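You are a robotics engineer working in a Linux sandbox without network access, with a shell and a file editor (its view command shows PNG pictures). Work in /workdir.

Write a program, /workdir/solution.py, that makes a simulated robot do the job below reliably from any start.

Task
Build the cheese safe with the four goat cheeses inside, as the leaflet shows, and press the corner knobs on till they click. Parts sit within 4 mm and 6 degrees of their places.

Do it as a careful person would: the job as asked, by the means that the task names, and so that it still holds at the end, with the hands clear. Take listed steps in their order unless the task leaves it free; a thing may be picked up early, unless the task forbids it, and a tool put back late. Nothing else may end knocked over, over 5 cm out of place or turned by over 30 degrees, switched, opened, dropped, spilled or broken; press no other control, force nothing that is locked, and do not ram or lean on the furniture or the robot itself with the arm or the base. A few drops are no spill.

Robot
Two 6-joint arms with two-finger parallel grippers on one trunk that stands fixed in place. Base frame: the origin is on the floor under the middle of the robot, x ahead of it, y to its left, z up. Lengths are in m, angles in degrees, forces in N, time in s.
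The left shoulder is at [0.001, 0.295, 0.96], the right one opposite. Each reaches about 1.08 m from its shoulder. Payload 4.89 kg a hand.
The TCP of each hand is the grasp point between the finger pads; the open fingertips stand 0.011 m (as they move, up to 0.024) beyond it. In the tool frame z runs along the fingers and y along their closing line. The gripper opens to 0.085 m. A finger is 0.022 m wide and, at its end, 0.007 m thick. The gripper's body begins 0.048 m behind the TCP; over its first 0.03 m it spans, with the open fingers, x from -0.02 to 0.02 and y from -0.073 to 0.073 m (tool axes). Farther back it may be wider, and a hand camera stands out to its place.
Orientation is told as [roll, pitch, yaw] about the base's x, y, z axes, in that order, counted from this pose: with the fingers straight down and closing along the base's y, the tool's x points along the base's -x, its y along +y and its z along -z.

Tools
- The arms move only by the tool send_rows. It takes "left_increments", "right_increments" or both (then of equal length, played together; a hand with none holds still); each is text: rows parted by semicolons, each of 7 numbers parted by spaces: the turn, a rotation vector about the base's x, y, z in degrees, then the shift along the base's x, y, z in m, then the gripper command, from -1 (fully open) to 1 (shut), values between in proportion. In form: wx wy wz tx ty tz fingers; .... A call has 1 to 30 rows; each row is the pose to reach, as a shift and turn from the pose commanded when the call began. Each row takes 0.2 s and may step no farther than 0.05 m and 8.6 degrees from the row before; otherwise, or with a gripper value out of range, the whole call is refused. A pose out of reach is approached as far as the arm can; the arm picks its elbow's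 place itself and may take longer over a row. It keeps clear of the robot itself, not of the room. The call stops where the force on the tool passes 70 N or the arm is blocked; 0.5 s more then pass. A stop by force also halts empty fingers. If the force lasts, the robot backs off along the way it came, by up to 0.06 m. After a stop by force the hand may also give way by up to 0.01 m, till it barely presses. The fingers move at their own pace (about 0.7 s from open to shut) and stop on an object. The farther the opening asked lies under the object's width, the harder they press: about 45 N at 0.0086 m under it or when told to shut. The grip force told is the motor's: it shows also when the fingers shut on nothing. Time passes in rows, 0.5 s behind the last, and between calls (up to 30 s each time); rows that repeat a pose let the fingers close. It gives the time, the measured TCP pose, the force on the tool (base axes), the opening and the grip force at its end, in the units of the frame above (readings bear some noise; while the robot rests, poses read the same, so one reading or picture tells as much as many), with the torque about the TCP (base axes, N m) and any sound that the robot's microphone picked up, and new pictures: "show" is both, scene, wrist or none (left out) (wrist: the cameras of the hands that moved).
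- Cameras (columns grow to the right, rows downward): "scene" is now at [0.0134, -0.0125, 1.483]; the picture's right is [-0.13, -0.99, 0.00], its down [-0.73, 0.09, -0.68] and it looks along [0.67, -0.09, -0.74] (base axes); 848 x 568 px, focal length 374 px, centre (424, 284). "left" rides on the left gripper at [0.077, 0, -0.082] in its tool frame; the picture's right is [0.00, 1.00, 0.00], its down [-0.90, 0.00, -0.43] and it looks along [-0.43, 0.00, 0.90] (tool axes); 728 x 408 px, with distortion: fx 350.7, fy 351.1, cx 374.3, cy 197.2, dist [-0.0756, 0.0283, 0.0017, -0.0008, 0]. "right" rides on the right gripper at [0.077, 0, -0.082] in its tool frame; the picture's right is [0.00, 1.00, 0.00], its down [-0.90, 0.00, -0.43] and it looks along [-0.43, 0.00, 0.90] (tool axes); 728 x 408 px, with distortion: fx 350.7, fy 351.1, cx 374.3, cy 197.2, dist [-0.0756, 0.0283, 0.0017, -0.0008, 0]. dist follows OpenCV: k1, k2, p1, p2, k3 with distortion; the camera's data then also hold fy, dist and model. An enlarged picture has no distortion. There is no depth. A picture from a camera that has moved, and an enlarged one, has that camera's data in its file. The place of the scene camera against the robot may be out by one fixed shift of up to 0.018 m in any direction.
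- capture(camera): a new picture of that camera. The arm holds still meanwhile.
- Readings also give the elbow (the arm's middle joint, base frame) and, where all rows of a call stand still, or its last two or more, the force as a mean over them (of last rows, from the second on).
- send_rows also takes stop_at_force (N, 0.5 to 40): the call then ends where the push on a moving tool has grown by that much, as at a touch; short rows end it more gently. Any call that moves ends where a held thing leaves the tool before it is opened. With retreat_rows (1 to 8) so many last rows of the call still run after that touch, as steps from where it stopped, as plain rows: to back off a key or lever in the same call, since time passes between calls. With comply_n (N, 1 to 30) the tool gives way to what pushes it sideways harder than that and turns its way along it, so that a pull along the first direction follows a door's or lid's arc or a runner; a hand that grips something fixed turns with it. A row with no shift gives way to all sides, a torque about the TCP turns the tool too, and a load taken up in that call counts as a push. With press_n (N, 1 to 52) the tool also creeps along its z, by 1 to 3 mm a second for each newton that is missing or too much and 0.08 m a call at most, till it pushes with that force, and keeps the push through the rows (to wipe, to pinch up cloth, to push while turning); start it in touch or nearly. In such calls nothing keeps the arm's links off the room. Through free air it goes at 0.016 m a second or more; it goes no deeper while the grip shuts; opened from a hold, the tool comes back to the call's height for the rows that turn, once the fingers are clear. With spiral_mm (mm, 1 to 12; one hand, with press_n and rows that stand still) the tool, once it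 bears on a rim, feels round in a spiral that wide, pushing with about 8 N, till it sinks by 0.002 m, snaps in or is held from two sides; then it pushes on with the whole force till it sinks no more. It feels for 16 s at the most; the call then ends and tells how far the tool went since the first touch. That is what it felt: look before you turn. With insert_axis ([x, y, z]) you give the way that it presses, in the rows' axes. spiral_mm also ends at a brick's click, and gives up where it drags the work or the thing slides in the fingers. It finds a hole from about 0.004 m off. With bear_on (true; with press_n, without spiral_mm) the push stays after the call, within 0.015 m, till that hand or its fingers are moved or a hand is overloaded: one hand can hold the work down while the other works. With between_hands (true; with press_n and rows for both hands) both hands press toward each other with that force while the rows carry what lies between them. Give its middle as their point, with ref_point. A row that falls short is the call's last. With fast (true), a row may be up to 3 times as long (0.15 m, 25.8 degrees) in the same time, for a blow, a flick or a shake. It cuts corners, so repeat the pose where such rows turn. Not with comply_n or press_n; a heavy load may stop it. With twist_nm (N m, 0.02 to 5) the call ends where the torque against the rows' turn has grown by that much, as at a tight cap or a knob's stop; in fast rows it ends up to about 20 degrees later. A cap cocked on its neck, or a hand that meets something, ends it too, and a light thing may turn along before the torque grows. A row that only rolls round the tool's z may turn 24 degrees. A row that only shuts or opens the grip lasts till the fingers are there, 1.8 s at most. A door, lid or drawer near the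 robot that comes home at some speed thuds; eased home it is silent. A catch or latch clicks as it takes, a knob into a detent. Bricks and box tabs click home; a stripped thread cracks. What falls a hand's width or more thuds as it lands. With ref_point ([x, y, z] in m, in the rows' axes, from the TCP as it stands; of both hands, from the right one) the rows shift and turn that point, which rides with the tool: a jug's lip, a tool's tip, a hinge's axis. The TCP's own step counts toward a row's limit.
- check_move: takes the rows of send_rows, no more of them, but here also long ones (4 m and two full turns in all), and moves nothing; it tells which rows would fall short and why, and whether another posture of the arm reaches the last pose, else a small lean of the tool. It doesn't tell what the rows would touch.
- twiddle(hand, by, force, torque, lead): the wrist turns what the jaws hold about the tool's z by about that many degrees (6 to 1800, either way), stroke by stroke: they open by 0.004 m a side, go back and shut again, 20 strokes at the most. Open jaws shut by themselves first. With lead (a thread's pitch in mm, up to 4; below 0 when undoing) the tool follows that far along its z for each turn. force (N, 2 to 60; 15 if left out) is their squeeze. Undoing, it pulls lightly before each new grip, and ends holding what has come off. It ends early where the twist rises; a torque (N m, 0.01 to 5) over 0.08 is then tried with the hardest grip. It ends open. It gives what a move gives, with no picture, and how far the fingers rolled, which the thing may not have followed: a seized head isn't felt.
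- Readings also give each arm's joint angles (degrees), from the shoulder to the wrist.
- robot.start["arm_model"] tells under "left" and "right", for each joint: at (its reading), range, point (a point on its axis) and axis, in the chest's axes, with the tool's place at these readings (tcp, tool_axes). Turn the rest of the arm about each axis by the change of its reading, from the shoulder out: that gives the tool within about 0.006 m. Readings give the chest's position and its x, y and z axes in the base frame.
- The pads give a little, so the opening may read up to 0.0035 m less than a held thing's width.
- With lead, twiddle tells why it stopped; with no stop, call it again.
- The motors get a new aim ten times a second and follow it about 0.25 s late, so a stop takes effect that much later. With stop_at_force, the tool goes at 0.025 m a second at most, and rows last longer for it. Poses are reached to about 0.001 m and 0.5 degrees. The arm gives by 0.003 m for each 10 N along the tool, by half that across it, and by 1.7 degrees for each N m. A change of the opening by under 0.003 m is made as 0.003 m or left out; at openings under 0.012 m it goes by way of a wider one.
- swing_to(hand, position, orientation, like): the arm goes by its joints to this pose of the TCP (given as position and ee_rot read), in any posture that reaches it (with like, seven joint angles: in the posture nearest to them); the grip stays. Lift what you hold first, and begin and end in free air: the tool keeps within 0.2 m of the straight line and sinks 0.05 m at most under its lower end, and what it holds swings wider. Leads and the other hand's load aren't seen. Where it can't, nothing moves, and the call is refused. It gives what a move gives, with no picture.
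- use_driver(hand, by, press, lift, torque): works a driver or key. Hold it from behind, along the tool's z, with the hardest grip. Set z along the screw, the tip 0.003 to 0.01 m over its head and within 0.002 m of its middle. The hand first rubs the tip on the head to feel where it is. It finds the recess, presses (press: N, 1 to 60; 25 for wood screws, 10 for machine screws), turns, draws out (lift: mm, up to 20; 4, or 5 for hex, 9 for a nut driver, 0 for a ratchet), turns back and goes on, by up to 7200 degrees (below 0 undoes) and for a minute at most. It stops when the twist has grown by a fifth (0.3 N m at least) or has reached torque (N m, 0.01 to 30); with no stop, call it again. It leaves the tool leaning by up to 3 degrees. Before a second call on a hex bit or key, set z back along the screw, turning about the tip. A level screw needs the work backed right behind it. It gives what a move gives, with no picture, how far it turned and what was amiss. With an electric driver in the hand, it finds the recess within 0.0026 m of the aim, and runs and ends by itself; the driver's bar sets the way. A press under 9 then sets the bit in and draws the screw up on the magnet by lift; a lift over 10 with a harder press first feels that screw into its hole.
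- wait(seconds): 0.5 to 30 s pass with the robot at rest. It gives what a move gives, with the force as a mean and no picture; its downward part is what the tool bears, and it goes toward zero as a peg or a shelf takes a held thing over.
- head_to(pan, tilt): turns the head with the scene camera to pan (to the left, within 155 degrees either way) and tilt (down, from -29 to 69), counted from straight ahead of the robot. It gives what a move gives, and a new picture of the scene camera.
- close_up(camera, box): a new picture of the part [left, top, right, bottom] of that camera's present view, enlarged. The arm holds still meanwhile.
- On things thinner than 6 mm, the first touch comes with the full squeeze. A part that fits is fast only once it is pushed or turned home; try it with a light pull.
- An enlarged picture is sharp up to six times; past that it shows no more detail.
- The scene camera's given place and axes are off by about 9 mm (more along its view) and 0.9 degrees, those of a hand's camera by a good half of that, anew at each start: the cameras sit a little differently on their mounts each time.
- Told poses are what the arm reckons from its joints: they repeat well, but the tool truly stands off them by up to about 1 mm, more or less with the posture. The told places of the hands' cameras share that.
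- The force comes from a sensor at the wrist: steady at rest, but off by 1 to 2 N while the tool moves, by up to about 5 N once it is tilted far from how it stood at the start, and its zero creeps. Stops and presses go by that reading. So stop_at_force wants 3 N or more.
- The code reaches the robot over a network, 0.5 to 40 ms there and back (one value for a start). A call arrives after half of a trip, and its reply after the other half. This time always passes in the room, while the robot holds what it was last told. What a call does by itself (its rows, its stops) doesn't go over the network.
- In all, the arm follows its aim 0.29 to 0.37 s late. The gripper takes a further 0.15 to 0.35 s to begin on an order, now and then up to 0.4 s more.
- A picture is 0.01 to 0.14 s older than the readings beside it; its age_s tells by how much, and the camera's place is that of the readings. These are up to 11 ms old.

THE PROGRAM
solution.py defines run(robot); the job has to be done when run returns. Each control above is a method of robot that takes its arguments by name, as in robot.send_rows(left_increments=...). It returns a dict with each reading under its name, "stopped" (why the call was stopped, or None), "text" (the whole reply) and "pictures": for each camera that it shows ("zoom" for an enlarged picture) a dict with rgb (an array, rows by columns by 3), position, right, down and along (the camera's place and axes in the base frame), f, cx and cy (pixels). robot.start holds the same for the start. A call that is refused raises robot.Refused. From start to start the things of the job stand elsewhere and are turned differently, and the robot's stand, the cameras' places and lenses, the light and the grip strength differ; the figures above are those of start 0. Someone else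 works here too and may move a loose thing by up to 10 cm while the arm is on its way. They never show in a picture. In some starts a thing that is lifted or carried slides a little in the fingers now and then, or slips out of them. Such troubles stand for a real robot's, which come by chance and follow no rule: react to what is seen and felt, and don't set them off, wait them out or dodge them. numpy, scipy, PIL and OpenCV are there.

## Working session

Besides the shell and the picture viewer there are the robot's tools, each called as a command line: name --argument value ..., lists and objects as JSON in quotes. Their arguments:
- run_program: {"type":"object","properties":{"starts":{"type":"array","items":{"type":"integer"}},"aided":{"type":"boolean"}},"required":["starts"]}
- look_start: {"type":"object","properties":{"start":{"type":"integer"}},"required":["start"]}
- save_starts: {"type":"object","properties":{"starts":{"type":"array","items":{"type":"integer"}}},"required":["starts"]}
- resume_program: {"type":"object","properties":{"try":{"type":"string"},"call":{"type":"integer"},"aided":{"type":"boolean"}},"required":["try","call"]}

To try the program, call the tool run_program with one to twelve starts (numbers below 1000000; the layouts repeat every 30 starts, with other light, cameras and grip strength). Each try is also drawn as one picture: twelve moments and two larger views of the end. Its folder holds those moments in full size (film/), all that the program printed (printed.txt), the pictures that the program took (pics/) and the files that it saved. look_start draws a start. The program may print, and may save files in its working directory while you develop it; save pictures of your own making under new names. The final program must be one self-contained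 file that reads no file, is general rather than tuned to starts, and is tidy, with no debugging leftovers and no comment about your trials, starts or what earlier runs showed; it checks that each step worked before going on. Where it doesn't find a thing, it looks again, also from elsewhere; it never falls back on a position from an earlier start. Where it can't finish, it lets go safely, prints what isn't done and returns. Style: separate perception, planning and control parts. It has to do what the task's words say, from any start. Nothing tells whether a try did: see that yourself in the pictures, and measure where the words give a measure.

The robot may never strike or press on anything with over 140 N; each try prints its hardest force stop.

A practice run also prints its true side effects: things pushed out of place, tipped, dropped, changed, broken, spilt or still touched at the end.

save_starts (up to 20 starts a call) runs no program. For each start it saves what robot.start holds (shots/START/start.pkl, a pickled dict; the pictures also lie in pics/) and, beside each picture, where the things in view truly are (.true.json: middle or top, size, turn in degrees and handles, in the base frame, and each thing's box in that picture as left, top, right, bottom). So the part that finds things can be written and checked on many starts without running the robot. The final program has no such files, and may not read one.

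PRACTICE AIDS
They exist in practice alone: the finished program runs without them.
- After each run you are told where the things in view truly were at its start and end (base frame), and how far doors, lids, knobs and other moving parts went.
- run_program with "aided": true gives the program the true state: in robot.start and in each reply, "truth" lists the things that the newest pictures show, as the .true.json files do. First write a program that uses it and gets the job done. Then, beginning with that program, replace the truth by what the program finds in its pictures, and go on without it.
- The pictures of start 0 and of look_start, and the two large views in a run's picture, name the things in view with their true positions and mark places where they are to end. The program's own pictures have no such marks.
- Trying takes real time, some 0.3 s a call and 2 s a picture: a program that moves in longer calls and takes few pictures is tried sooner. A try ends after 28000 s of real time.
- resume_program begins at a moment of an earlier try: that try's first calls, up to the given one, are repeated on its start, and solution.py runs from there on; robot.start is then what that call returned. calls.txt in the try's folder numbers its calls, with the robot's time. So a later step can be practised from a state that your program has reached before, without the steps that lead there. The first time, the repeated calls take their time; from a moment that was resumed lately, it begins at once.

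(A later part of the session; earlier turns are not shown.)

```bash
cd /workdir && wc -l src/*.py && cat src/60_build.py
```

```text
    23 src/00_head.py
   235 src/10_geom.py
   241 src/20_kit.py
   351 src/30_view.py
   178 src/35_find.py
   146 src/36_stray.py
   280 src/38_world.py
   411 src/40_plan.py
   245 src/42_rescue.py
   130 src/50_arm.py
   504 src/60_build.py
  2744 total

class Scout:
    """Takes the right hand's camera over the board, and keeps the world up to date by what it shows."""

    HEIGHT = 0.3
    # Places along the board, with the camera's heading and lean, from which it is overlooked.
    STATIONS = ((0.03, 30, 10), (0.4, 45, 20), (0.28, 60, 10), (0.12, 135, 0), (-0.15, 165, 0), (-0.31, 105, 0),
                (-0.3, 45, 10))
    MORE_STATIONS = ((-0.1, 20, 10), (0.2, 10, 10), (0, 90, 0), (-0.4, 90, 0))
    SEARCH_ORDER = (ROOF, RACK, CHEESE, FRONT, PANEL, POST, KNOB)

    def __init__(self, robot):
        self.robot = robot
        self.arm = Arm(robot, "right")
        self.world = self.planner = None

    def find_work(self):
        """The board, roughly, from the head's camera."""
        for direction in (None, (0, 45), (-30, 45), (30, 45)):
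            reply = (self.robot.capture(camera="scene") if direction is None
                     else self.robot.head_to(pan=direction[0], tilt=direction[1]))
            view = View(reply["pictures"]["scene"])
            floor = find_floor(view)
            if floor is not None:
                return find_board([view], floor)
        raise Mishap("the safe's floor wasn't found")

    def travel(self, goal, opening, obstacles=None):
        skin = hand(max(opening, self.arm.opening)).skin
        route = self.planner.route(self.arm.aim, goal, skin, obstacles or self.planner.obstacles())
        if route is None:
            raise Mishap("there is no free way for the hand")
        self.arm.opening = opening
        self.arm.move(*route.rows)

    def look_at(self, target, heading, lean, height=HEIGHT):
        """A view of the target, from above whatever is missing and may stand there."""
        planner, obstacles = self.planner, self.planner.obstacles(extra=self.world.unknown())
        for height in (height, self.HEIGHT):
            goal = planner.viewpoint(target, yaw_of(self.world.board.pose) + heading, lean, obstacles, height)
            if goal is not None:
                above = planner.clearance(self.arm.aim[None], hand(FULL_OPENING).skin, obstacles)[0] > 0
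                self.travel(goal, FULL_OPENING, obstacles if above else None)
                return self.arm.look()
        raise Mishap("the board can't be overlooked")

    def overlook(self, along, heading, lean):
        return self.look_at(apply(self.world.board.pose, along * X), heading, lean)

    def calibrate(self, views):
        """Measures the safe's floor, and by it the true place of the hand's camera."""
        for view in views:
            floor = find_floor(view)
            if floor is not None:
                fit = calibrate(FLOOR.shape, floor, views)
                self.arm.mount = views[0].mount
                note("mount", self.arm.mount, fit)
                if fit.convincing:
                    return levelled(fit.pose)
        raise Mishap("the safe's floor couldn't be measured from near by")

    def survey(self):
        """Finds the board, the safe's floor and all the parts, and learns their colours."""
        self.world = world = World(self.find_work())
        self.planner = Rescue(Kinematics(self.robot.start, "right"), Kinematics(self.robot.start, "left"), world)
        views = [self.overlook(*station) for station in self.STATIONS]
        world.set_board(find_board(views, self.calibrate(views)))
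        for station in (*self.MORE_STATIONS, None):
            for kind in self.SEARCH_ORDER:
                if kind in (ROOF, POST):
                    world.align(views)
                world.search(kind, views)
            if world.read_label(views) and not world.unknown() or station is None:
                break
            views.append(self.overlook(*station))
        world.palette = Palette(views, world.scenery())
        note("surveyed", world)

    def look_for(self, kind):
        """Looks for the missing parts of a kind: first where one was last seen, then all over the board."""
        world, origin = self.world, self.world.last_seen
        along = apply(inverse(world.board.pose), origin[:3, 3])[0]
        stations = sorted(self.STATIONS + self.MORE_STATIONS, key=lambda station: abs(station[0] - along))
        stations = [(along, heading, 10) for heading in (160, 90, 20)] + stations
        views = []
        for first in range(0, len(stations), 3):
            views += [self.overlook(*station) for station in stations[first:first + 3]]
            world.align(views[first:])
            world.notice_knocks(kind, views[first:])
            for part in world.suspects(kind, views):
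                world.loose.append(part)
                if not self.inspect(part, origin):
                    world.loose.remove(part)
                elif not world.missing(kind):
                    return

    def inspect(self, part, origin):
        """Measures a part that may lie any way up from two sides; tells whether it is there."""
        height, views = 0.1 + 1.2 * part.kind.shape.radius, []
        for headings in ((10, 110), (60, 160)):
            views += [self.look_at(part.middle, heading, 15, height) for heading in headings]
            witnesses = self.world.measure_fallen(part, views, origin)
            if witnesses != 1:
                break
        return witnesses > 1

    def review(self, kind):
        """Looks from above at where the safe stands, and at which parts of this kind are in it."""
        for heading in (60, 120, 15):
            along = apply(inverse(self.world.board.pose), self.world.floor[:3, 3])[0]
            views = [self.overlook(along, heading, 0)]
            fit = self.world.measure_safe(views)
            if fit.convincing:
                self.world.take_stock(kind, fit.pose, views)
                return
        raise Mishap("the safe isn't to be found")


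class Builder(Scout):
    """Carries out the leaflet's steps, and checks each."""

    PARKED = shift((0.35, 0.55, 1.2)) @ DOWN
    # For each new look at a part that hasn't gone in: where around its place it is tried.
    PROBES = (((0, 0),), ((0, 0), (1.5, 0), (-1.5, 0), (0, 1.5), (0, -1.5)),
              ((0, 0), (1.7, 1.7), (-1.7, -1.7), (1.7, -1.7), (-1.7, 1.7), (3, 0), (-3, 0), (0, 3), (0, -3)),
              ((0, 0),))
    PATIENCE = 3  # how often the same mishap may recur with one kind of part

    def __init__(self, robot):
        super().__init__(robot)
        self.helper = Arm(robot, "left")
        self.job = None     # the job whose part is in the right hand
        self.offer = None   # the job whose part is in the left hand
        self.dropped = False  # whether a part has fallen since the cheeses were last seen in their places

    def build(self):
        self.helper.move(self.PARKED)
        self.survey()
        for kind in LEAFLET_STEPS:
            self.fill(kind)
        self.review(KNOB)
        self.fill(KNOB)
        self.secure_knobs()

    def unfinished(self):
        """The parts that aren't in their places, in words."""
        counts = [(kind, len(self.world.free_slots(kind) if self.world else kind.slots)) for kind in LEAFLET_STEPS]
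        return ", ".join(f"{count} x {kind.name}" for kind, count in counts if count)

    def fill(self, kind):
        """Puts in all the parts of one kind."""
        mishaps = collections.Counter()
        while self.world.free_slots(kind):
            note("checkpoint", self)
            try:
                self.place(self.pick(kind))
            except Mishap as mishap:
                mishaps[str(mishap)] += 1
                if mishaps[str(mishap)] > self.PATIENCE:
                    raise
                print(f"Trying again: {mishap}.")
                note("mishap", str(mishap))
                with contextlib.suppress(Mishap):
                    self.let_go()
                    self.review(kind)
            else:
                if self.dropped and kind in (POST, PANEL, FRONT):
                    self.tidy_cheeses()

    def tidy_cheeses(self):
        """Puts back those cheeses that a falling part has knocked off their places."""
        self.dropped = False
        try:
            self.review(CHEESE)
            self.fill(CHEESE)
        except Mishap as mishap:
            print(f"Going on although {mishap}.")
            self.let_go()

    def give_up(self):
        """Frees both hands, and takes them away from the work."""
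        with contextlib.suppress(Mishap):
            self.let_go()
        with contextlib.suppress(Mishap):
            if self.world:
                self.overlook(*self.STATIONS[0])
            if self.offer:
                self.helper.sink()
                self.dismiss_helper(self.offer)

    # ---- Taking a part ----

    def pick(self, kind):
        """Takes a loose part of this kind so that it can be put in, and returns that job."""
        for _ in range(12):
            job = self.next_job(kind)
            if job and self.sight(job) and self.grasp(job):
                if self.offer:
                    self.dismiss_helper(self.offer)
                if job.slot is not None:
                    return job
                if kind.stand:
                    self.hand_over(job)
                else:
                    self.set_down(job)
        raise Mishap(f"no {kind.name} could be taken")

    def next_job(self, kind):
        """What to take next: the part in the other hand, else a fallen one, else one that stands; or None as yet."""
        world, planner = self.world, self.planner
        if self.offer:
            self.present(self.offer)
            part = self.offer.part
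            return planner.choose([part], self.arm.aim) or planner.catch(part, part.pose)
        if world.missing(kind):
            self.look_for(kind)
        fallen = [part for part in world.loose_parts(kind) if part.views]
        for part in fallen:
            job = planner.choose([part], self.arm.aim) or planner.catch(part, part.pose) or planner.removal(part)
            if job or self.drag(part):
                return job
        job = planner.choose([part for part in world.loose_parts(kind) if not part.views], self.arm.aim)
        if job is None:
            reason = "can't be reached" if world.loose_parts(kind) else "isn't to be found"
            for part in fallen:
                world.lose(part)
            raise Mishap(f"a {kind.name} {reason}")
        return job

    def sight(self, job):
        """Goes before the part and measures it from there; tells whether all is as the job was planned for."""
        look, _, expected = job.approach()
        self.travel(look, job.opening)
        view = self.arm.look()
        found = self.world.measure_loose(job.part, view)
        closing = job.approach()[2]
        as_planned = distance(expected, closing) < 0.006 and turn_between(expected, closing) < 8
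        return not self.world.notice_moves([view], job.part) and found and as_planned

    def grasp(self, job):
        """Goes down round the part and closes the fingers; tells whether they hold it."""
        arm, (look, entry, closing) = self.arm, job.approach()
        arm.play(backed_off(look, -0.02), entry, closing, stop_at_force=4)
        if distance(arm.pose, closing) > 0.025:  # too far out for the fingers to have met the part
            arm.play(entry, closing, stop_at_force=4)
        if distance(arm.pose, closing) < 0.003 and arm.grip(job):
            rotation, vector = difference(np.eye(4), inverse(closing) @ arm.pose)
            job.grip = job.grip @ displaced(np.eye(4), rotation * Y, vector * (X + Z))
            self.job = job
            return True
        note("missed", job, closing)
        self.planner.misses.append(closing)
        arm.opening = job.opening
        arm.move(arm.aim, shift((entry - closing)[:3, 3]) @ arm.aim, look)
        if job.part.views:
            self.world.lose(job.part)
        else:
            self.world.measure_loose(job.part, arm.look())
        return False

    def release(self, job, goal=None):
        """Opens the fingers and draws the hand back along them."""
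        self.job = None
        self.arm.open_and_leave(job.opening, backed_off(self.arm.aim, stand_off(job.kind)) if goal is None else goal)

    def let_go(self):
        """Frees the right hand; a part that it still holds is set down, upright if that can be done."""
        arm, job = self.arm, self.job
        for way in (self.park_helper, self.set_down, self.lay_down):
            with contextlib.suppress(Mishap):
                if way == self.park_helper:
                    way()
                elif self.job and arm.holds(job):
                    way(job)
        if self.job:
            self.job, self.dropped = None, True
            self.world.lose(job.part, under=arm.pose @ inverse(job.grip))
            if arm.holds(job):
                self.release(job)

    # ---- Setting a fallen part upright ----

    def set_down(self, job):
        """Puts the part in hand down where it can be taken anew."""
        arm, part, pose = self.arm, job.part, self.planner.rest(job)
        if pose is None:
            raise Mishap(f"there is no place for the {job.kind.name}")
        lift = self.planner.lift(part, pose)
        self.carry(job, raised(pose @ job.grip, lift))
        if job.kind.stand:
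            self.check_grip(job, arm.look())
            self.lower(job, pose @ job.grip, lift - HOVER, self.PROBES[1])
        else:
            arm.push_down(pose @ job.grip, 3)
        if tilt_of(pose) > 45:
            self.world.lose(part, under=pose)
        elif part.views:
            part.pose, part.views = at_height(levelled(pose), self.world.board.pose), ()
        self.release(job)

    def drag(self, part):
        """Drags a flat panel out over the edge of the board, if there is a way; tells whether it tried."""
        arm, plan = self.arm, self.planner.drag(part)
        if plan is None:
            return False
        tools, goal = plan
        self.travel(raised(tools[0], 0.04), self.planner.DRAG_OPENING)
        arm.move(raised(tools[0], HOVER))
        arm.push_down(tools[0], 4)
        arm.play(*(at_height(tool, arm.aim) for tool in tools[1:]), press_n=5)
        arm.move(raised(arm.aim, 0.04))
        part.pose, part.views = goal, ()
        if not self.inspect(part, goal):
            self.world.lose(part)
        return True

    def hand_over(self, job):
        """Gives the part in the right hand to the left one."""
        arm, helper, part, meeting = self.arm, self.helper, job.part, self.planner.meeting(job)
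        if meeting is None:
            raise Mishap(f"the {job.kind.name} can't be handed over")
        pose, offer = meeting[0], Job(part, meeting[1])
        self.carry(job, pose @ job.grip)
        self.check_grip(job, arm.look())
        part.pose = arm.pose @ inverse(job.grip)
        self.move_helper(backed_off(part.pose @ offer.grip, TAKING_WAY), wide_opening(job.kind))
        if not (helper.play(part.pose @ offer.grip, stop_at_force=4) and helper.grip(offer)):
            self.dismiss_helper(offer)
            raise Mishap(f"the other hand didn't get hold of the {job.kind.name}")
        self.offer = offer
        self.world.helper = self.planner.helper.kinematics.bodies(helper.pose, job.kind.hold.width)
        self.release(job)

    def present(self, offer):
        """Has the left hand hold its part upright for the right one, and measures the part there."""
        helper, world, part = self.helper, self.world, offer.part
        world.lose(part)
        world.loose.append(part)
        self.overlook(*self.STATIONS[0])
        route = self.planner.showing(offer, helper.aim, self.arm_bodies())
        if route is None:
            raise Mishap(f"the {part.kind.name} can't be held upright")
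        helper.play(*route.rows)
        part.pose, part.views = helper.pose @ inverse(offer.grip), ()
        if not helper.holds(offer):
            world.lose(part, under=part.pose)
            self.dismiss_helper(offer)
            raise Mishap(f"the {part.kind.name} has slipped out of the fingers")
        world.helper = self.planner.helper.kinematics.bodies(helper.pose, part.kind.hold.width)
        if self.inspect(part, part.pose):
            offer.grip = inverse(part.pose) @ helper.pose
        part.pose = helper.pose @ inverse(offer.grip)

    def arm_bodies(self):
        return self.planner.kinematics.bodies(self.arm.pose, round(self.arm.width, 3))

    def move_helper(self, goal, opening):
        self.world.helper = []
        obstacles = self.planner.obstacles(extra=self.arm_bodies())
        route = self.planner.helper.route(self.helper.aim, goal, hand(opening).skin, obstacles)
        if route is None:
            raise Mishap("there is no free way for the other hand")
        self.helper.opening = opening
        self.helper.move(*route.rows)

    def dismiss_helper(self, offer):
        """Opens the left hand and parks it."""
        self.offer = None
        self.helper.open_and_leave(wide_opening(offer.kind), backed_off(self.helper.aim, TAKING_WAY))
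        self.move_helper(self.PARKED, self.helper.opening)

    # ---- Putting a part in ----

    def place(self, job):
        """Carries the part in hand to its slot, puts it in, and checks that it sits there."""
        arm, world, kind = self.arm, self.world, job.kind
        self.carry(job, job.hover(world.floor))
        arm.sounds["snap"], finish = 0, self.click_on if kind is KNOB else self.press_home
        for probes in self.PROBES:
            seated = self.line_up(job)
            if self.lower(job, seated, kind.travel, probes if kind.travel else probes[:1]) and finish(job, seated):
                break
            arm.move(*steps(arm.aim, raised(seated, entry_height(kind)), 0.01), job.hover(world.floor))
        else:
            raise Mishap(f"the {kind.name} doesn't go in")
        world.lose(job.part)
        world.built.append((kind, job.slot))
        self.release(job)
        views = [arm.look()]
        fit = world.measure_safe(views)
        world.take_stock(kind, fit.pose if fit.convincing else world.floor, views)
        if (kind, job.slot) not in world.built:
            raise Mishap(f"the {kind.name} didn't stay in its place")

    def carry(self, job, goal):
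        """Lifts the part clear of what it stands in, and takes it to the goal."""
        arm = self.arm
        for _ in range(3):
            lifted = raised(arm.aim, self.planner.lift(job.part, arm.aim @ inverse(job.grip)))
            route = self.planner.carry_route(job, lifted, goal)
            if route is None:
                raise Mishap(f"there is no free way for the {job.kind.name}")
            if arm.play(*steps(arm.aim, lifted, 0.008), lifted, *route.rows, goal):
                return
            self.check_grip(job, arm.look())
        raise Mishap(f"the arm was {arm.readings['stopped']}")

    def check_grip(self, job, view):
        """Makes sure that the part is still in the hand, and measures how it sits there."""
        if not self.arm.holds(job):
            raise Mishap(f"the {job.kind.name} has slipped out of the fingers")
        tool = self.arm.pose
        fit = measure_held(job.kind, job.grip, tool, [view], self.world.bodies(job.part))
        note("held", job, fit, tool, self.world)
        if fit.convincing:
            job.grip = inverse(fit.pose) @ tool

    def line_up(self, job):
        """Holds the part over its place by what the camera shows of both. Returns the tool's pose at the seat."""
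        arm, world = self.arm, self.world
        for _ in range(4):
            view = arm.look()
            self.check_grip(job, view)
            safe = world.measure_safe([view], job.part, [(job.kind.body, arm.pose @ inverse(job.grip))])
            note("safe", safe, job, arm.pose)
            if safe.quality < 0.5:
                raise Mishap("the safe isn't where it was")
            hover = job.hover(safe.pose)
            rotation, vector = difference(arm.pose, hover)
            if np.linalg.norm(vector) < 0.005 and np.linalg.norm(rotation) < 2:
                break
            self.carry(job, hover)
        return safe.pose @ job.seat @ job.grip

    def lower(self, job, seated, travel, probes):
        """Lowers the part at each probe (mm aside) in turn; tells whether it got past the rim of its place."""
        arm, kind = self.arm, job.kind
        if np.linalg.norm((arm.aim - seated)[:2, 3]) > 0.01:
            arm.move(at_height(seated, arm.aim))
        for probe in probes:
            gap = arm.push_down(shift(self.world.floor[:3, :2] @ probe / 1000) @ seated, kind.force)
            note("gap", kind.name, probe, gap)
            if not arm.holds(job):
                raise Mishap(f"the {kind.name} has slipped out of the fingers")
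            if gap < max(travel - 0.004, 0.0025):
                return True
            arm.move(raised(arm.aim, 0.006))
        return False

    def press_home(self, job, seated):
        """Presses the part on where it stands proud, and tells whether it is at its seat."""
        arm, kind = self.arm, job.kind
        gap = arm.pose[2, 3] - seated[2, 3]
        if kind.travel and gap > 0.0015:
            gap = arm.push_down(at_height(arm.aim, seated), kind.press)
            note("pressed", kind.name, gap)
        return gap < 0.0025

    def click_on(self, job, seated):
        """Makes a knob click. Where the fingers slid on it first, their shut tips press it on."""
        arm = self.arm
        if arm.sounds["snap"]:
            return True
        if arm.pose[2, 3] - seated[2, 3] > 0.0035:
            return False
        top = apply(self.world.floor @ job.seat, KNOB.height * Z)
        on_top = backed_off(frame(arm.aim[:3, :3], top), fingertip(0.0))
        self.world.lose(job.part, under=on_top)
        self.release(job, raised(on_top, HOVER))
        arm.set_opening(0.0)
        self.press_knob(on_top)
        return True

    def press_knob(self, on_top):
        gap = self.arm.push_down(on_top, KNOB.press)
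        note("pressed from above", gap, self.arm.sounds)
        if not self.arm.sounds["snap"] and gap > 0.002:
            self.arm.move(backed_off(self.arm.aim, 0.03))
            raise Mishap("a knob doesn't click")

    def secure_knobs(self):
        """Presses those knobs again that may not be home: all of them if one was heard to come loose."""
        for slot in range(len(KNOB.slots)) if self.arm.sounds["pop"] else self.world.proud:
            on_top = self.planner.knob_press(slot)
            if on_top is None:
                raise Mishap("a knob can't be pressed")
            self.travel(raised(on_top, 2 * HOVER), 0.0)
            self.arm.sounds["snap"] = 0
            self.press_knob(on_top)
            self.arm.move(raised(on_top, 4 * HOVER))


def run(robot):
    builder = Builder(robot)
    try:
        builder.build()
    except Mishap as mishap:
        print(f"Stopped because {mishap}.")
        builder.give_up()
    else:
        if not builder.unfinished():
            print("The cheese safe is built.")
    if builder.unfinished():
        print(f"Not in place: {builder.unfinished()}.")
```

```bash
cd /workdir && cat src/50_arm.py
```

```text
# ======================================================================================
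# Control
# ======================================================================================

class Mishap(Exception):
    """A step went wrong; the text says how."""


def steps(start, goal, length=0.049):
    """The poses of a straight move, no farther apart than a row may be."""
    rotation, vector = difference(start, goal)
    count = int(np.ceil(max(np.linalg.norm(vector) / length, np.linalg.norm(rotation) / 8.5, 0.5)))
    return [displaced(start, rotation * share, vector * share) for share in np.arange(1, count + 1) / count]


def nearest_on(line, pose):
    """The pose on a line of poses that is nearest to this one."""
    options = []
    for start, end in zip(line, line[1:]):
        rotation, vector = difference(start, end)
        share = np.clip((pose - start)[:3, 3] @ vector / max(vector @ vector, 1e-12), 0, 1)
        options.append(displaced(start, share * rotation, share * vector))
    return min(options, key=lambda option: distance(option, pose))


class Arm:
    """One arm with its gripper and its camera."""

    CALL_ROWS = 30

    def __init__(self, robot, side):
        self.robot = robot
        self.side = side
        self.readings = robot.start
        self.aim = self.pose  # the commanded pose, which rows count from
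        self.opening = FULL_OPENING
        self.mount = np.eye(4)
        self.strength = 45.0  # the full grip's force
        self.sounds = collections.Counter()

    def reading(self, name):
        return self.readings[f"{self.side}_{name}"]

    @property
    def pose(self):
        rotation = Rotation.from_euler("xyz", self.reading("ee_rot"), degrees=True)
        return frame(rotation.as_matrix(), self.reading("position")) @ DOWN

    @property
    def width(self):
        return self.reading("gripper_width")

    def holds(self, job, force=1.0):
        """Whether the fingers press on the job's part; they may lie askew on one that has fallen."""
        slack = 0.008 if job.slot is None else 0.003
        return -0.003 < self.width - job.kind.hold.width < slack and self.reading("gripper_force") > force

    def play(self, *poses, **options):
        """Moves through the poses, and tells whether that went without a stop."""
        rows = [row for a, b in zip([self.aim, *poses], poses) for row in steps(a, b)]
        fingers_command = 1 - 2 * self.opening / FULL_OPENING
        start = self.aim
        for first in range(0, len(rows), self.CALL_ROWS):
            batch = rows[first:first + self.CALL_ROWS]
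            text = ";".join(" ".join(f"{value:.5f}" for value in np.r_[(*difference(start, row), fingers_command)])
                            for row in batch)
            self.readings = self.robot.send_rows(**{f"{self.side}_increments": text}, **options)
            for heard in re.findall(r"heard:(.*)", self.readings["text"]):
                self.sounds.update(re.findall(r"\w+", heard.replace("click", "snap")))
            if self.readings["stopped"]:
                self._reckon_aim(nearest_on([start, *batch], self.pose))
                return False
            start = batch[-1]
        self._reckon_aim(start)
        return True

    def _reckon_aim(self, expected):
        """The joints stick a little, so small misses are taken over only in part."""
        rotation, vector = difference(expected, self.pose)
        share = 0.25 if np.linalg.norm(vector) < 0.003 and np.linalg.norm(rotation) < 1.5 else 1
        self.aim = displaced(expected, share * rotation, share * vector)

    def move(self, *poses):
        """Moves through the poses, in what should be free air."""
        for way in (poses, poses[-1:]):
            if not self.play(*way):
                raise Mishap(f"the arm was {self.readings['stopped']}")
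            if distance(self.pose, poses[-1]) < 0.003:
                return
        raise Mishap("the arm fell short of its aim")

    def push_down(self, goal, force):
        """Goes over the goal and down to it and beyond, until something bears that force."""
        self.play(at_height(goal, self.aim), raised(goal, -0.005 - 0.0008 * force), stop_at_force=force)
        return self.pose[2, 3] - goal[2, 3]

    def sink(self):
        """Goes straight down until something bears the hand or what it holds."""
        self.push_down(raised(self.aim, -0.4), 3)

    def set_opening(self, opening):
        self.opening = opening
        self.play(self.aim)

    def open_and_leave(self, opening, goal):
        self.opening = opening
        self.move(self.aim, *steps(self.aim, goal, 0.025))

    def grip(self, job):
        """Closes the fingers on a part, gently if it is soft, and tells whether they hold it."""
        hold = job.kind.hold
        if hold.squeeze is None:
            self.set_opening(0.0)
            self.strength = max(self.reading("gripper_force"), 15.0)
        else:
            self.set_opening(hold.width - max(0.0022, 0.0006 + 0.0095 * hold.squeeze / self.strength))
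            for _ in range(4):
                before = self.width
                if self.play(self.aim) and abs(self.width - before) < 0.0005:
                    break
        return self.holds(job, force=2.5)

    def look(self):
        picture = self.robot.capture(camera=self.side)["pictures"][self.side]
        return View({**picture, "position": apply(self.pose, CAMERA_PLACE)}, self.mount,
                    [(fingers(round(self.width, 3)), self.pose)])
```

```bash
cd /workdir && cat src/40_plan.py
```

```text
# ======================================================================================
# Planning
# ======================================================================================

ROW_SHIFT, ROW_TURN = 0.045, 8.2
HOVER = 0.012


def backed_off(tool, length):
    return tool @ shift(-length * Z)


def stand_off(kind):
    """How far behind its grasp the hand stops to look at a part."""
    return kind.height - kind.hold.height + kind.hold.depth + 0.035


def approach(kind, grip, slant):
    """The tool's poses on its way to a grip: where it looks at the part, comes round it, and closes on it."""
    entry = backed_off(grip, 0.016) @ slant
    return backed_off(entry, stand_off(kind) - 0.016), entry, grip @ slant


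def lean_of(tool):
    return tilt_of(tool @ DOWN)


def entry_height(kind):
    """How far above its place a part is brought through the open air."""
    return HOVER + (PIN_TOP - FLOOR_TOP if kind in (PANEL, FRONT) else kind.travel)


def leaning(spin, lean):
    """The tool turned about the upright, with its fingers leaning away from the camera's side."""
    return turn(spin * Z) @ turn(-lean * Y) @ DOWN


@functools.lru_cache(maxsize=None)
def grips(kind):
    """The tool's poses in the part's frame, by spin and lean, and the leans."""
    hold = kind.hold
    leans = np.arange(hold.leans[0], hold.leans[1] + 1, 5)
    drops = hold.depth * np.cos(np.radians(leans)) + FINGER_HALF_WIDTH * np.abs(np.sin(np.radians(leans)))
    heights = np.maximum(hold.height, hold.lowest + drops)
    return np.array([[backed_off(raised(leaning(spin, lean), height), fingertip(hold.width) - hold.depth)
                      for lean, height in zip(leans, heights)]
                     for spin in np.arange(0, 360, hold.step)]), leans


@functools.lru_cache(maxsize=None)
def ball(radius):
    return Shape([turned_solid((0.45 * radius, -radius), (1.08 * radius, -0.4 * radius),
                               (1.08 * radius, 0.4 * radius), (0.45 * radius, radius), sides=8)])


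class Kinematics:
    """The arm's joints for poses of the tool, in the posture that it starts in."""

    # The links from the hand to the shoulder: by how many balls each is taken, and their radius.
    LINKS = ((3, 0.05), (3, 0.05), (3, 0.05), (6, 0.055), (3, 0.08), (5, 0.1))
    RADII = np.repeat([radius for _, radius in LINKS], [count for count, _ in LINKS])

    def __init__(self, start, side):
        model = start["arm_model"][side]
        points = np.array(model["point"]) + start["chest position"]
        sideways = np.array(model["axis"][1])
        tcp = np.array(model["tcp"]) + start["chest position"]
        forward = np.array(model["tool_axes"][2])
        self.shoulder = np.array([*points[0, :2], points[1, 2]])
        self.upper_offset, self.offset = (points[[1, 5]] - self.shoulder) @ sideways
        self.upper, self.lower = np.linalg.norm(np.cross(points[[3, 4]] - points[[1, 3]], sideways), axis=1)
        self.tool = (tcp - points[5]) @ forward
        self.wrist = np.linalg.norm(tcp - self.tool * forward - points[5])
        self.pitch_range = np.array(model["range"][4]) + (5, -5)
        self.roll_limit = model["range"][6][1] - 5

    def solve(self, tools):
        """For each pose: the reach to spare, the tool's spin with its turns counted, and points in the arm."""
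        axes = tools[..., :3, :3]
        centre = tools[..., :3, 3] - self.tool * axes[..., 2]
        x, y, _ = np.moveaxis(centre - self.shoulder, -1, 0)
        heading = np.arctan2(y, x) - np.arcsin(np.clip(self.offset / np.hypot(x, y), -1, 1))
        sideways = np.stack([-np.sin(heading), np.cos(heading), 0 * heading], axis=-1)
        ahead = unit(np.cross(axes[..., 2], sideways))
        bend = centre - self.wrist * ahead
        wrist = bend - self.offset * sideways
        reach, outward = np.linalg.norm(wrist - self.shoulder, axis=-1), unit(wrist - self.shoulder)
        along = np.minimum((self.upper ** 2 - self.lower ** 2 + reach ** 2) / (2 * reach), self.upper)[..., None]
        elbow = self.shoulder + along * outward + np.sqrt(self.upper ** 2 - along ** 2) * np.cross(outward, sideways)
        forearm = wrist - elbow
        pitch = 90 + np.degrees(np.arctan2(dot(ahead, np.cross(forearm, sideways)), dot(ahead, forearm)))
        roll = np.degrees(np.arctan2(dot(axes[..., 1], ahead), -dot(axes[..., 0], ahead)))
        inward = np.sign(self.offset) * dot(axes[..., 2], sideways)
        free = ((self.pitch_range[0] < pitch) & (pitch < self.pitch_range[1]) & (np.abs(roll) < self.roll_limit)
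                & (-0.78 < inward) & (inward < 0.92))
        from_trunk = np.min([reach - 0.25, np.hypot(x, y) - 0.22, np.hypot(bend[..., 0], bend[..., 1]) - 0.18], axis=0)
        spare = np.minimum(self.upper + self.lower - reach, from_trunk)
        joints = [centre + 0.07 * axes[..., 2], centre, bend, wrist, elbow,
                  *(point + self.upper_offset * sideways for point in (elbow, self.shoulder))]
        links = [a + (b - a) * step / count
                 for a, b, (count, _) in zip(joints, joints[1:], self.LINKS) for step in range(count)]
        return np.where(free, spare, -1), np.degrees(heading) - roll, np.stack(links, axis=-2)

    def bodies(self, tool, opening):
        """The hand and the arm, for the other arm to keep clear of."""
        links = zip(self.solve(tool)[2][1:], self.RADII[1:])
        return [(hand(opening), tool), *((ball(radius), shift(link)) for link, radius in links)]

    def coordinates(self, tool):
        """Position, lean (a level rotation vector) and spin; straight lines in these suit the wrist."""
        upward = -tool[:3, 2]
        lean = unit(np.cross(Z, upward)) * angle_between(Z, upward)
        spin = yaw_of(turn(-lean) @ tool @ DOWN)
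        spin += 360 * np.round((self.solve(tool)[1] - spin) / 360)
        return np.array([*tool[:3, 3], *lean[:2], spin])

    @staticmethod
    def poses(coordinates):
        poses = np.tile(np.eye(4), (len(coordinates), 1, 1))
        poses[:, :3, :3] = (Rotation.from_rotvec(coordinates[:, 3:] * (1, 1, 0), degrees=True)
                            * Rotation.from_rotvec(coordinates[:, 3:] * Z, degrees=True)).as_matrix()
        poses[:, :3, 3] = coordinates[:, :3]
        return poses @ DOWN


class Obstacles:
    """Bodies to keep clear of, with their faces in the base frame."""

    def __init__(self, bodies):
        self.solids = []
        for shape, pose in bodies:
            for solid in shape.solids:
                normals = solid.planes[:, :3] @ pose[:3, :3].T
                corners = apply(pose, solid.corners)
                self.solids.append((normals, solid.planes[:, 3] - normals @ pose[:3, 3],
                                    corners.min(axis=0), corners.max(axis=0)))

    def gaps(self, points, far):
        """How far each point is from the nearest body, up to far."""
        flat = points.reshape(-1, 3)
        gaps = np.full(len(flat), far)
        columns = flat.T.copy()
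        for normals, offsets, low, high in self.solids:
            near = np.flatnonzero(columns[2] < high[2] + far)
            for axis in (0, 1):
                values = columns[axis, near]
                near = near[(values > low[axis] - far) & (values < high[axis] + far)]
            gaps[near] = np.minimum(gaps[near], (flat[near] @ normals.T + offsets).max(axis=1))
        return gaps.reshape(points.shape[:-1])


@dataclass
class Job:
    """One part to be put into one slot or, where it has none, to be set upright."""

    part: Part
    grip: np.ndarray  # the tool in the part's frame
    slot: int = None
    seat: np.ndarray = field(default_factory=lambda: np.eye(4))  # how the part is to end, in the floor's frame
    slant: np.ndarray = field(default_factory=lambda: np.eye(4))  # how the tool is off the grip until it closes

    @property
    def kind(self):
        return self.part.kind

    @property
    def opening(self):
        return self.kind.catch.opening if self.slot is None else self.kind.hold.opening

    def approach(self):
        return approach(self.kind, self.part.pose @ self.grip, self.slant)

    def skin(self):
        """Points on the shut hand and the part in it, in the tool's frame."""
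        return np.vstack([hand(self.kind.hold.width).skin, apply(inverse(self.grip), self.kind.body.skin)])

    def hover(self, floor):
        """The tool's pose from which the camera sees both the part and its place."""
        above = raised(floor @ self.seat @ self.grip, entry_height(self.kind))
        return shift(-self.kind.aside * unit(above[:3, 0] * (X + Y))) @ above


@dataclass
class Route:
    line: np.ndarray  # its corners, in the coordinates of Kinematics
    rows: list        # the tool's poses
    cost: float


class Planner:
    """Chooses grasps, viewpoints and routes that the arm reaches without touching anything."""

    SPARE_REACH = 0.006
    IMPOSSIBLE = 1e4

    def __init__(self, kinematics, world):
        self.kinematics = kinematics
        self.world = world
        self.misses = []  # the tool's poses in which the fingers failed to take a part

    def obstacles(self, held=None, extra=()):
        """What stands in the way of the empty hand, or of the hand with that part."""
        world = self.world
        others = [(stand.kind.stand, stand.pose) for stand in world.stands] if held else world.helper
        return Obstacles([world.ground, world.leaflet, *world.bodies(held), *others, *extra])

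    def lift(self, part, pose):
        """How far the part has to be raised from a pose to get clear of all around it."""
        rises = np.arange(0, 0.2, 0.002)
        points = apply(pose, part.kind.body.skin) + (rises[:, None, None] - 0.004) * Z
        return rises[np.argmax(self.obstacles(part).gaps(points, 0.01).min(axis=1) > 0.0075)]

    def clearance(self, tools, skin, obstacles, far=0.025):
        """The least gap of the skin (points in the tool's frame) and the arm; -1 where out of reach."""
        spare, _, links = self.kinematics.solve(tools)
        reached = spare > self.SPARE_REACH
        radii = self.kinematics.RADII
        gaps = np.full(spare.shape, -1.0)
        gaps[reached] = np.minimum(obstacles.gaps(apply_each(tools[reached], skin), far).min(axis=-1),
                                   (obstacles.gaps(links[reached], far + radii.max()) - radii).min(axis=-1))
        return gaps

    def strain(self, stages, most_lean=65):
        """How bad it is for the arm to reach each tool's pose, in all of its stages."""
        spare = np.min([self.kinematics.solve(stage)[0] for stage in stages], axis=0)
        possible = (spare > self.SPARE_REACH) & (lean_of(stages[0]) < most_lean)
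        return np.where(possible, 1500 * np.maximum(0.03 - spare, 0), self.IMPOSSIBLE)

    def distrust(self, tools):
        """How much each pose is like one in which a grasp has failed."""
        return sum(150 * (np.abs((tools - miss)[..., :3, :] * (1, 1, 1, 30)).max(axis=(-2, -1)) < 0.3)
                   for miss in self.misses)

    def add_crowding(self, costs, tools, skin, obstacles, wanted, least=0.002):
        """Raises the costs of those poses that leave less room than is wanted."""
        possible = costs < self.IMPOSSIBLE
        gaps = self.clearance(tools[possible], skin, obstacles, wanted)
        costs[possible] += np.where(gaps >= least, 2000 * (wanted - gaps), self.IMPOSSIBLE)

    def grip_costs(self, kind, pose, rise, obstacles):
        """How bad each grip is for a part that stands at the pose and is lifted or lowered by rise."""
        tools = pose @ grips(kind)[0]
        stages = [tools, *(backed_off(tools, length) for length in (0.008, 0.025, stand_off(kind))),
                  raised(tools, rise)]
        costs = self.strain(stages) + self.distrust(tools)
        for stage, wanted in zip(stages, (0.002, 0.008, 0.008, 0.016)):
            self.add_crowding(costs, stage, hand(kind.hold.opening).skin, obstacles, wanted)
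        return costs, self.kinematics.solve(tools)[1]

    def jobs(self, parts, here):
        """Ways to put one of these parts, all of one kind, into a free slot, the best first.

        Parts are shared out so that the last slot can still be filled when the others are.
        """
        world, kind = self.world, parts[0].kind
        (tools, leans), slots = grips(kind), world.free_slots(kind)
        picks = [self.grip_costs(kind, part.pose, self.lift(part, part.pose), self.obstacles()) for part in parts]
        filled = self.obstacles(parts[0], [(kind.body, world.floor @ kind.slots[slot]) for slot in slots])
        places = [self.grip_costs(kind, world.floor @ kind.slots[slot], entry_height(kind), filled) for slot in slots]
        turns = np.arange(0, 360, kind.symmetry or kind.hold.step)
        spin_now = self.kinematics.solve(here)[1]
        totals = np.empty((len(parts), len(slots), len(turns), *tools.shape[:2]))
        for i, j, k in np.ndindex(totals.shape[:3]):
            pick_cost, pick_spin = picks[i]
            place_cost, place_spin = (np.roll(values, -round(turns[k] / kind.hold.step), axis=0)
                                      for values in places[j])
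            totals[i, j, k] = (pick_cost + place_cost + np.abs(leans) + 0.3 * np.abs(place_spin - pick_spin)
                               + 0.05 * np.abs(pick_spin - spin_now))
        shared = np.full(totals.shape[:2], 500.0)
        shared[linear_sum_assignment(np.minimum(totals.min(axis=(2, 3, 4)), self.IMPOSSIBLE))] = 0
        shared += 600 * np.array([[distance(part.pose, world.floor)] for part in parts])
        totals += shared[:, :, None, None, None]
        offered = set()
        for flat in np.argsort(totals, axis=None)[:np.sum(totals < self.IMPOSSIBLE)]:
            i, j, k, spin, lean = np.unravel_index(flat, totals.shape)
            manner = i, spin * kind.hold.step // 60
            if manner not in offered:
                offered.add(manner)
                note("job", kind.name, slots[j], turns[k], spin * kind.hold.step, leans[lean], totals.flat[flat])
                yield totals.flat[flat], Job(parts[i], tools[spin, lean], slots[j],
                                             kind.slots[slots[j]] @ turn(turns[k] * Z))

    def choose(self, parts, here):
        """The best job for one of these parts, counting the way to its slot, or None."""
        options = []
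        for count, (cost, job) in enumerate(self.jobs(parts, here) if parts else ()):
            if count >= 20 or len(options) >= 3 or any(total < cost + 60 for total, _ in options):
                break
            lifted = raised(job.part.pose @ job.grip, self.lift(job.part, job.part.pose))
            route = self.carry_route(job, lifted, job.hover(self.world.floor))
            if route:
                options.append((cost + 2 * route.cost, job))
                note("option", route.cost, len(route.rows))
        return min(options, key=lambda option: option[0])[1] if options else None

    def carry_route(self, job, start, goal, extra=()):
        return self.route(start, goal, job.skin(), self.obstacles(job.part, extra), job)

    def knob_press(self, slot):
        """The pose in which the shut fingers stand on the knob in this slot, or None."""
        seat = self.world.floor @ KNOB.slots[slot]
        tools = seat @ grips(KNOB)[0]
        tools[..., :3, 3] = apply(seat, KNOB.height * Z) - fingertip(0.0) * tools[..., :3, 2]
        costs = self.strain([tools, raised(tools, 2 * HOVER)]) + lean_of(tools)
        return tools[np.unravel_index(costs.argmin(), costs.shape)] if costs.min() < self.IMPOSSIBLE else None

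    def viewpoint(self, target, heading, lean, obstacles, height):
        """A pose over the target with the camera on it, at about that heading, lean and height; or None."""
        swings, tilts, heights = np.array(list(itertools.product(
            np.arange(-180, 180, 15), np.arange(-20, 41, 10), height - np.array((0, 0.03, 0.06))))).T
        tools = np.array([leaning(heading + swing, tilt) for swing, tilt in zip(swings, tilts)])
        cameras, sights = tools[:, :3, :3] @ CAMERA_PLACE, tools[:, :3, :3] @ turn(-17 * Y)[:3, 2]
        tools[:, :3, 3] = target - cameras + sights * ((heights + cameras[:, 2]) / sights[:, 2])[:, None]
        gaps = self.clearance(tools, hand(FULL_OPENING).skin, obstacles)
        usable = (gaps > 0.02) & (self.kinematics.solve(tools)[0] > 0.015)
        costs = 0.3 * np.abs(swings) + np.abs(tilts - lean) - 300 * heights + self.IMPOSSIBLE * ~usable
        return tools[np.argmin(costs)] if usable.any() else None

    @staticmethod
    def detours(start, goal, count):
        """Lines of six corners from start to goal: straight, over the top, and round about."""
        upward, way = np.eye(6)[2], goal - start
        lines = [[start] * 3 + [goal] * 3]
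        for top in max(start[2], goal[2]) + np.arange(0, 0.25, 0.02):
            above = start + (top - start[2]) * upward, goal + (top - goal[2]) * upward
            for share in (0, 0.2, 0.4, 0.6):
                climb = above[0] + share * (above[1] - above[0])
                lines.append([start, climb + (start[2] - top) * upward, climb, above[1], goal, goal])
        generator = np.random.default_rng(0)
        rises = generator.uniform(0, 0.16, (count, 2, 1)) * generator.integers(0, 2, (count, 2, 1))
        vias = start + np.sort(generator.uniform(-0.3, 1.3, (count, 2))).clip(0, 1)[..., None] * way
        vias[..., :2] += generator.normal(0, 0.05, (count, 1, 2)) + generator.normal(0, 0.025, (count, 2, 2))
        vias[..., 2] += 0.18 * generator.uniform(0, 1, (count, 1)) ** 2
        vias[::2, 0, 2] = start[2] + rises[::2, 0, 0]
        ends = np.array([start, goal]) + rises * upward
        return np.array(lines + [[start, first, *via, last, goal] for (first, last), via in zip(ends, vias)])

    def efforts(self, lines, job):
        """The rows that each line takes. They count more where a job's part is high up, or near the table's edge."""
        legs = np.diff(lines, axis=1)
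        rows = np.ceil(np.maximum(np.linalg.norm(legs[..., :3], axis=2) / ROW_SHIFT,
                                  np.linalg.norm(legs[..., 3:], axis=2) / ROW_TURN) - 0.01)
        rows += 0.7 * (rows > 0)
        if job:
            board, poses = self.world.board, self.kinematics.poses(lines.reshape(-1, 6)) @ inverse(job.grip)
            _, across, height = apply(inverse(board.pose), poses[:, :3, 3]).reshape(len(lines), -1, 3).T
            nearness = 1 - (across - board.ys[0]) / (0.1 + 0.4 * job.kind.height)
            risks = (15 * height + (5 + 100 * job.kind.height) * nearness.clip(0)).T
            rows *= 1 + (risks[:, 1:] + risks[:, :-1]) / 2
        return rows.sum(axis=1)

    def route(self, start, goal, skin, obstacles, job=None):
        """A quick way from start to goal with room to spare, or None."""
        kinematics = self.kinematics
        ends = kinematics.coordinates(start), kinematics.coordinates(goal)
        end_gaps = self.clearance(np.array([start, goal]), skin, obstacles)

        def room(samples):
            gaps = self.clearance(kinematics.poses(samples), skin, obstacles)
            unavoidable = np.minimum(*(gap + 0.25 * np.linalg.norm(samples[:, :3] - end[:3], axis=1)
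                                       for gap, end in zip(end_gaps, ends)))
            return np.min(gaps[gaps < unavoidable - 0.001], initial=0.025)

        def improved(best, lines):
            for effort, line in sorted(zip(self.efforts(lines, job), lines), key=lambda pair: pair[0]):
                if best and effort > best.cost:
                    break
                rows = to_rows(line)
                steps = np.arange(0.25, len(rows) - 0.99, 0.25)
                samples = np.column_stack([np.interp(steps, np.arange(len(rows)), column) for column in rows.T])
                for stride in (7, 1):
                    least = room(samples[stride // 2::stride])
                    cost = effort + 1000 * (0.025 - least)
                    if least < 0.005 or best and cost > best.cost:
                        break
                else:
                    best = Route(line, list(kinematics.poses(rows[1:])), cost)
            return best

        best = improved(None, self.detours(*ends, 200)) or improved(None, self.detours(*ends, 1000))
        generator = np.random.default_rng(0)
        for _ in range(6 if best and job else 0):
            best = improved(best, variations(best.line, generator))
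        return best


def variations(line, generator, count=40):
    """Lines like this one, with some of the inner corners moved a little or toward a neighbour."""
    lines = np.tile(line, (count, 1, 1))
    lines[:, 1:-1, :3] += generator.normal(0, 0.015, (count, 4, 3)) * generator.integers(0, 2, (count, 4, 1))
    for other in lines:
        corner = generator.integers(1, 5)
        other[corner] += min(generator.uniform(0, 2), 1) * (other[corner + generator.choice((-1, 1))] - other[corner])
    return lines


def to_rows(line):
    """Cuts a line of corners into rows; the arm waits a row at each sharp corner so as not to cut it."""
    rows, previous = [line[0]], np.zeros(3)
    for start, end in zip(line, line[1:]):
        step = end - start
        size = max(np.linalg.norm(step[:3]) / ROW_SHIFT, np.linalg.norm(step[3:]) / ROW_TURN)
        if size < 0.01:
            continue
        if previous.any() and angle_between(previous, step[:3]) > 35:
            rows.append(start)
        rows += list(np.linspace(start, end, int(np.ceil(size)) + 1)[1:])
        previous = step[:3]
    return np.array(rows + [line[-1]] * (len(rows) == 1))
```

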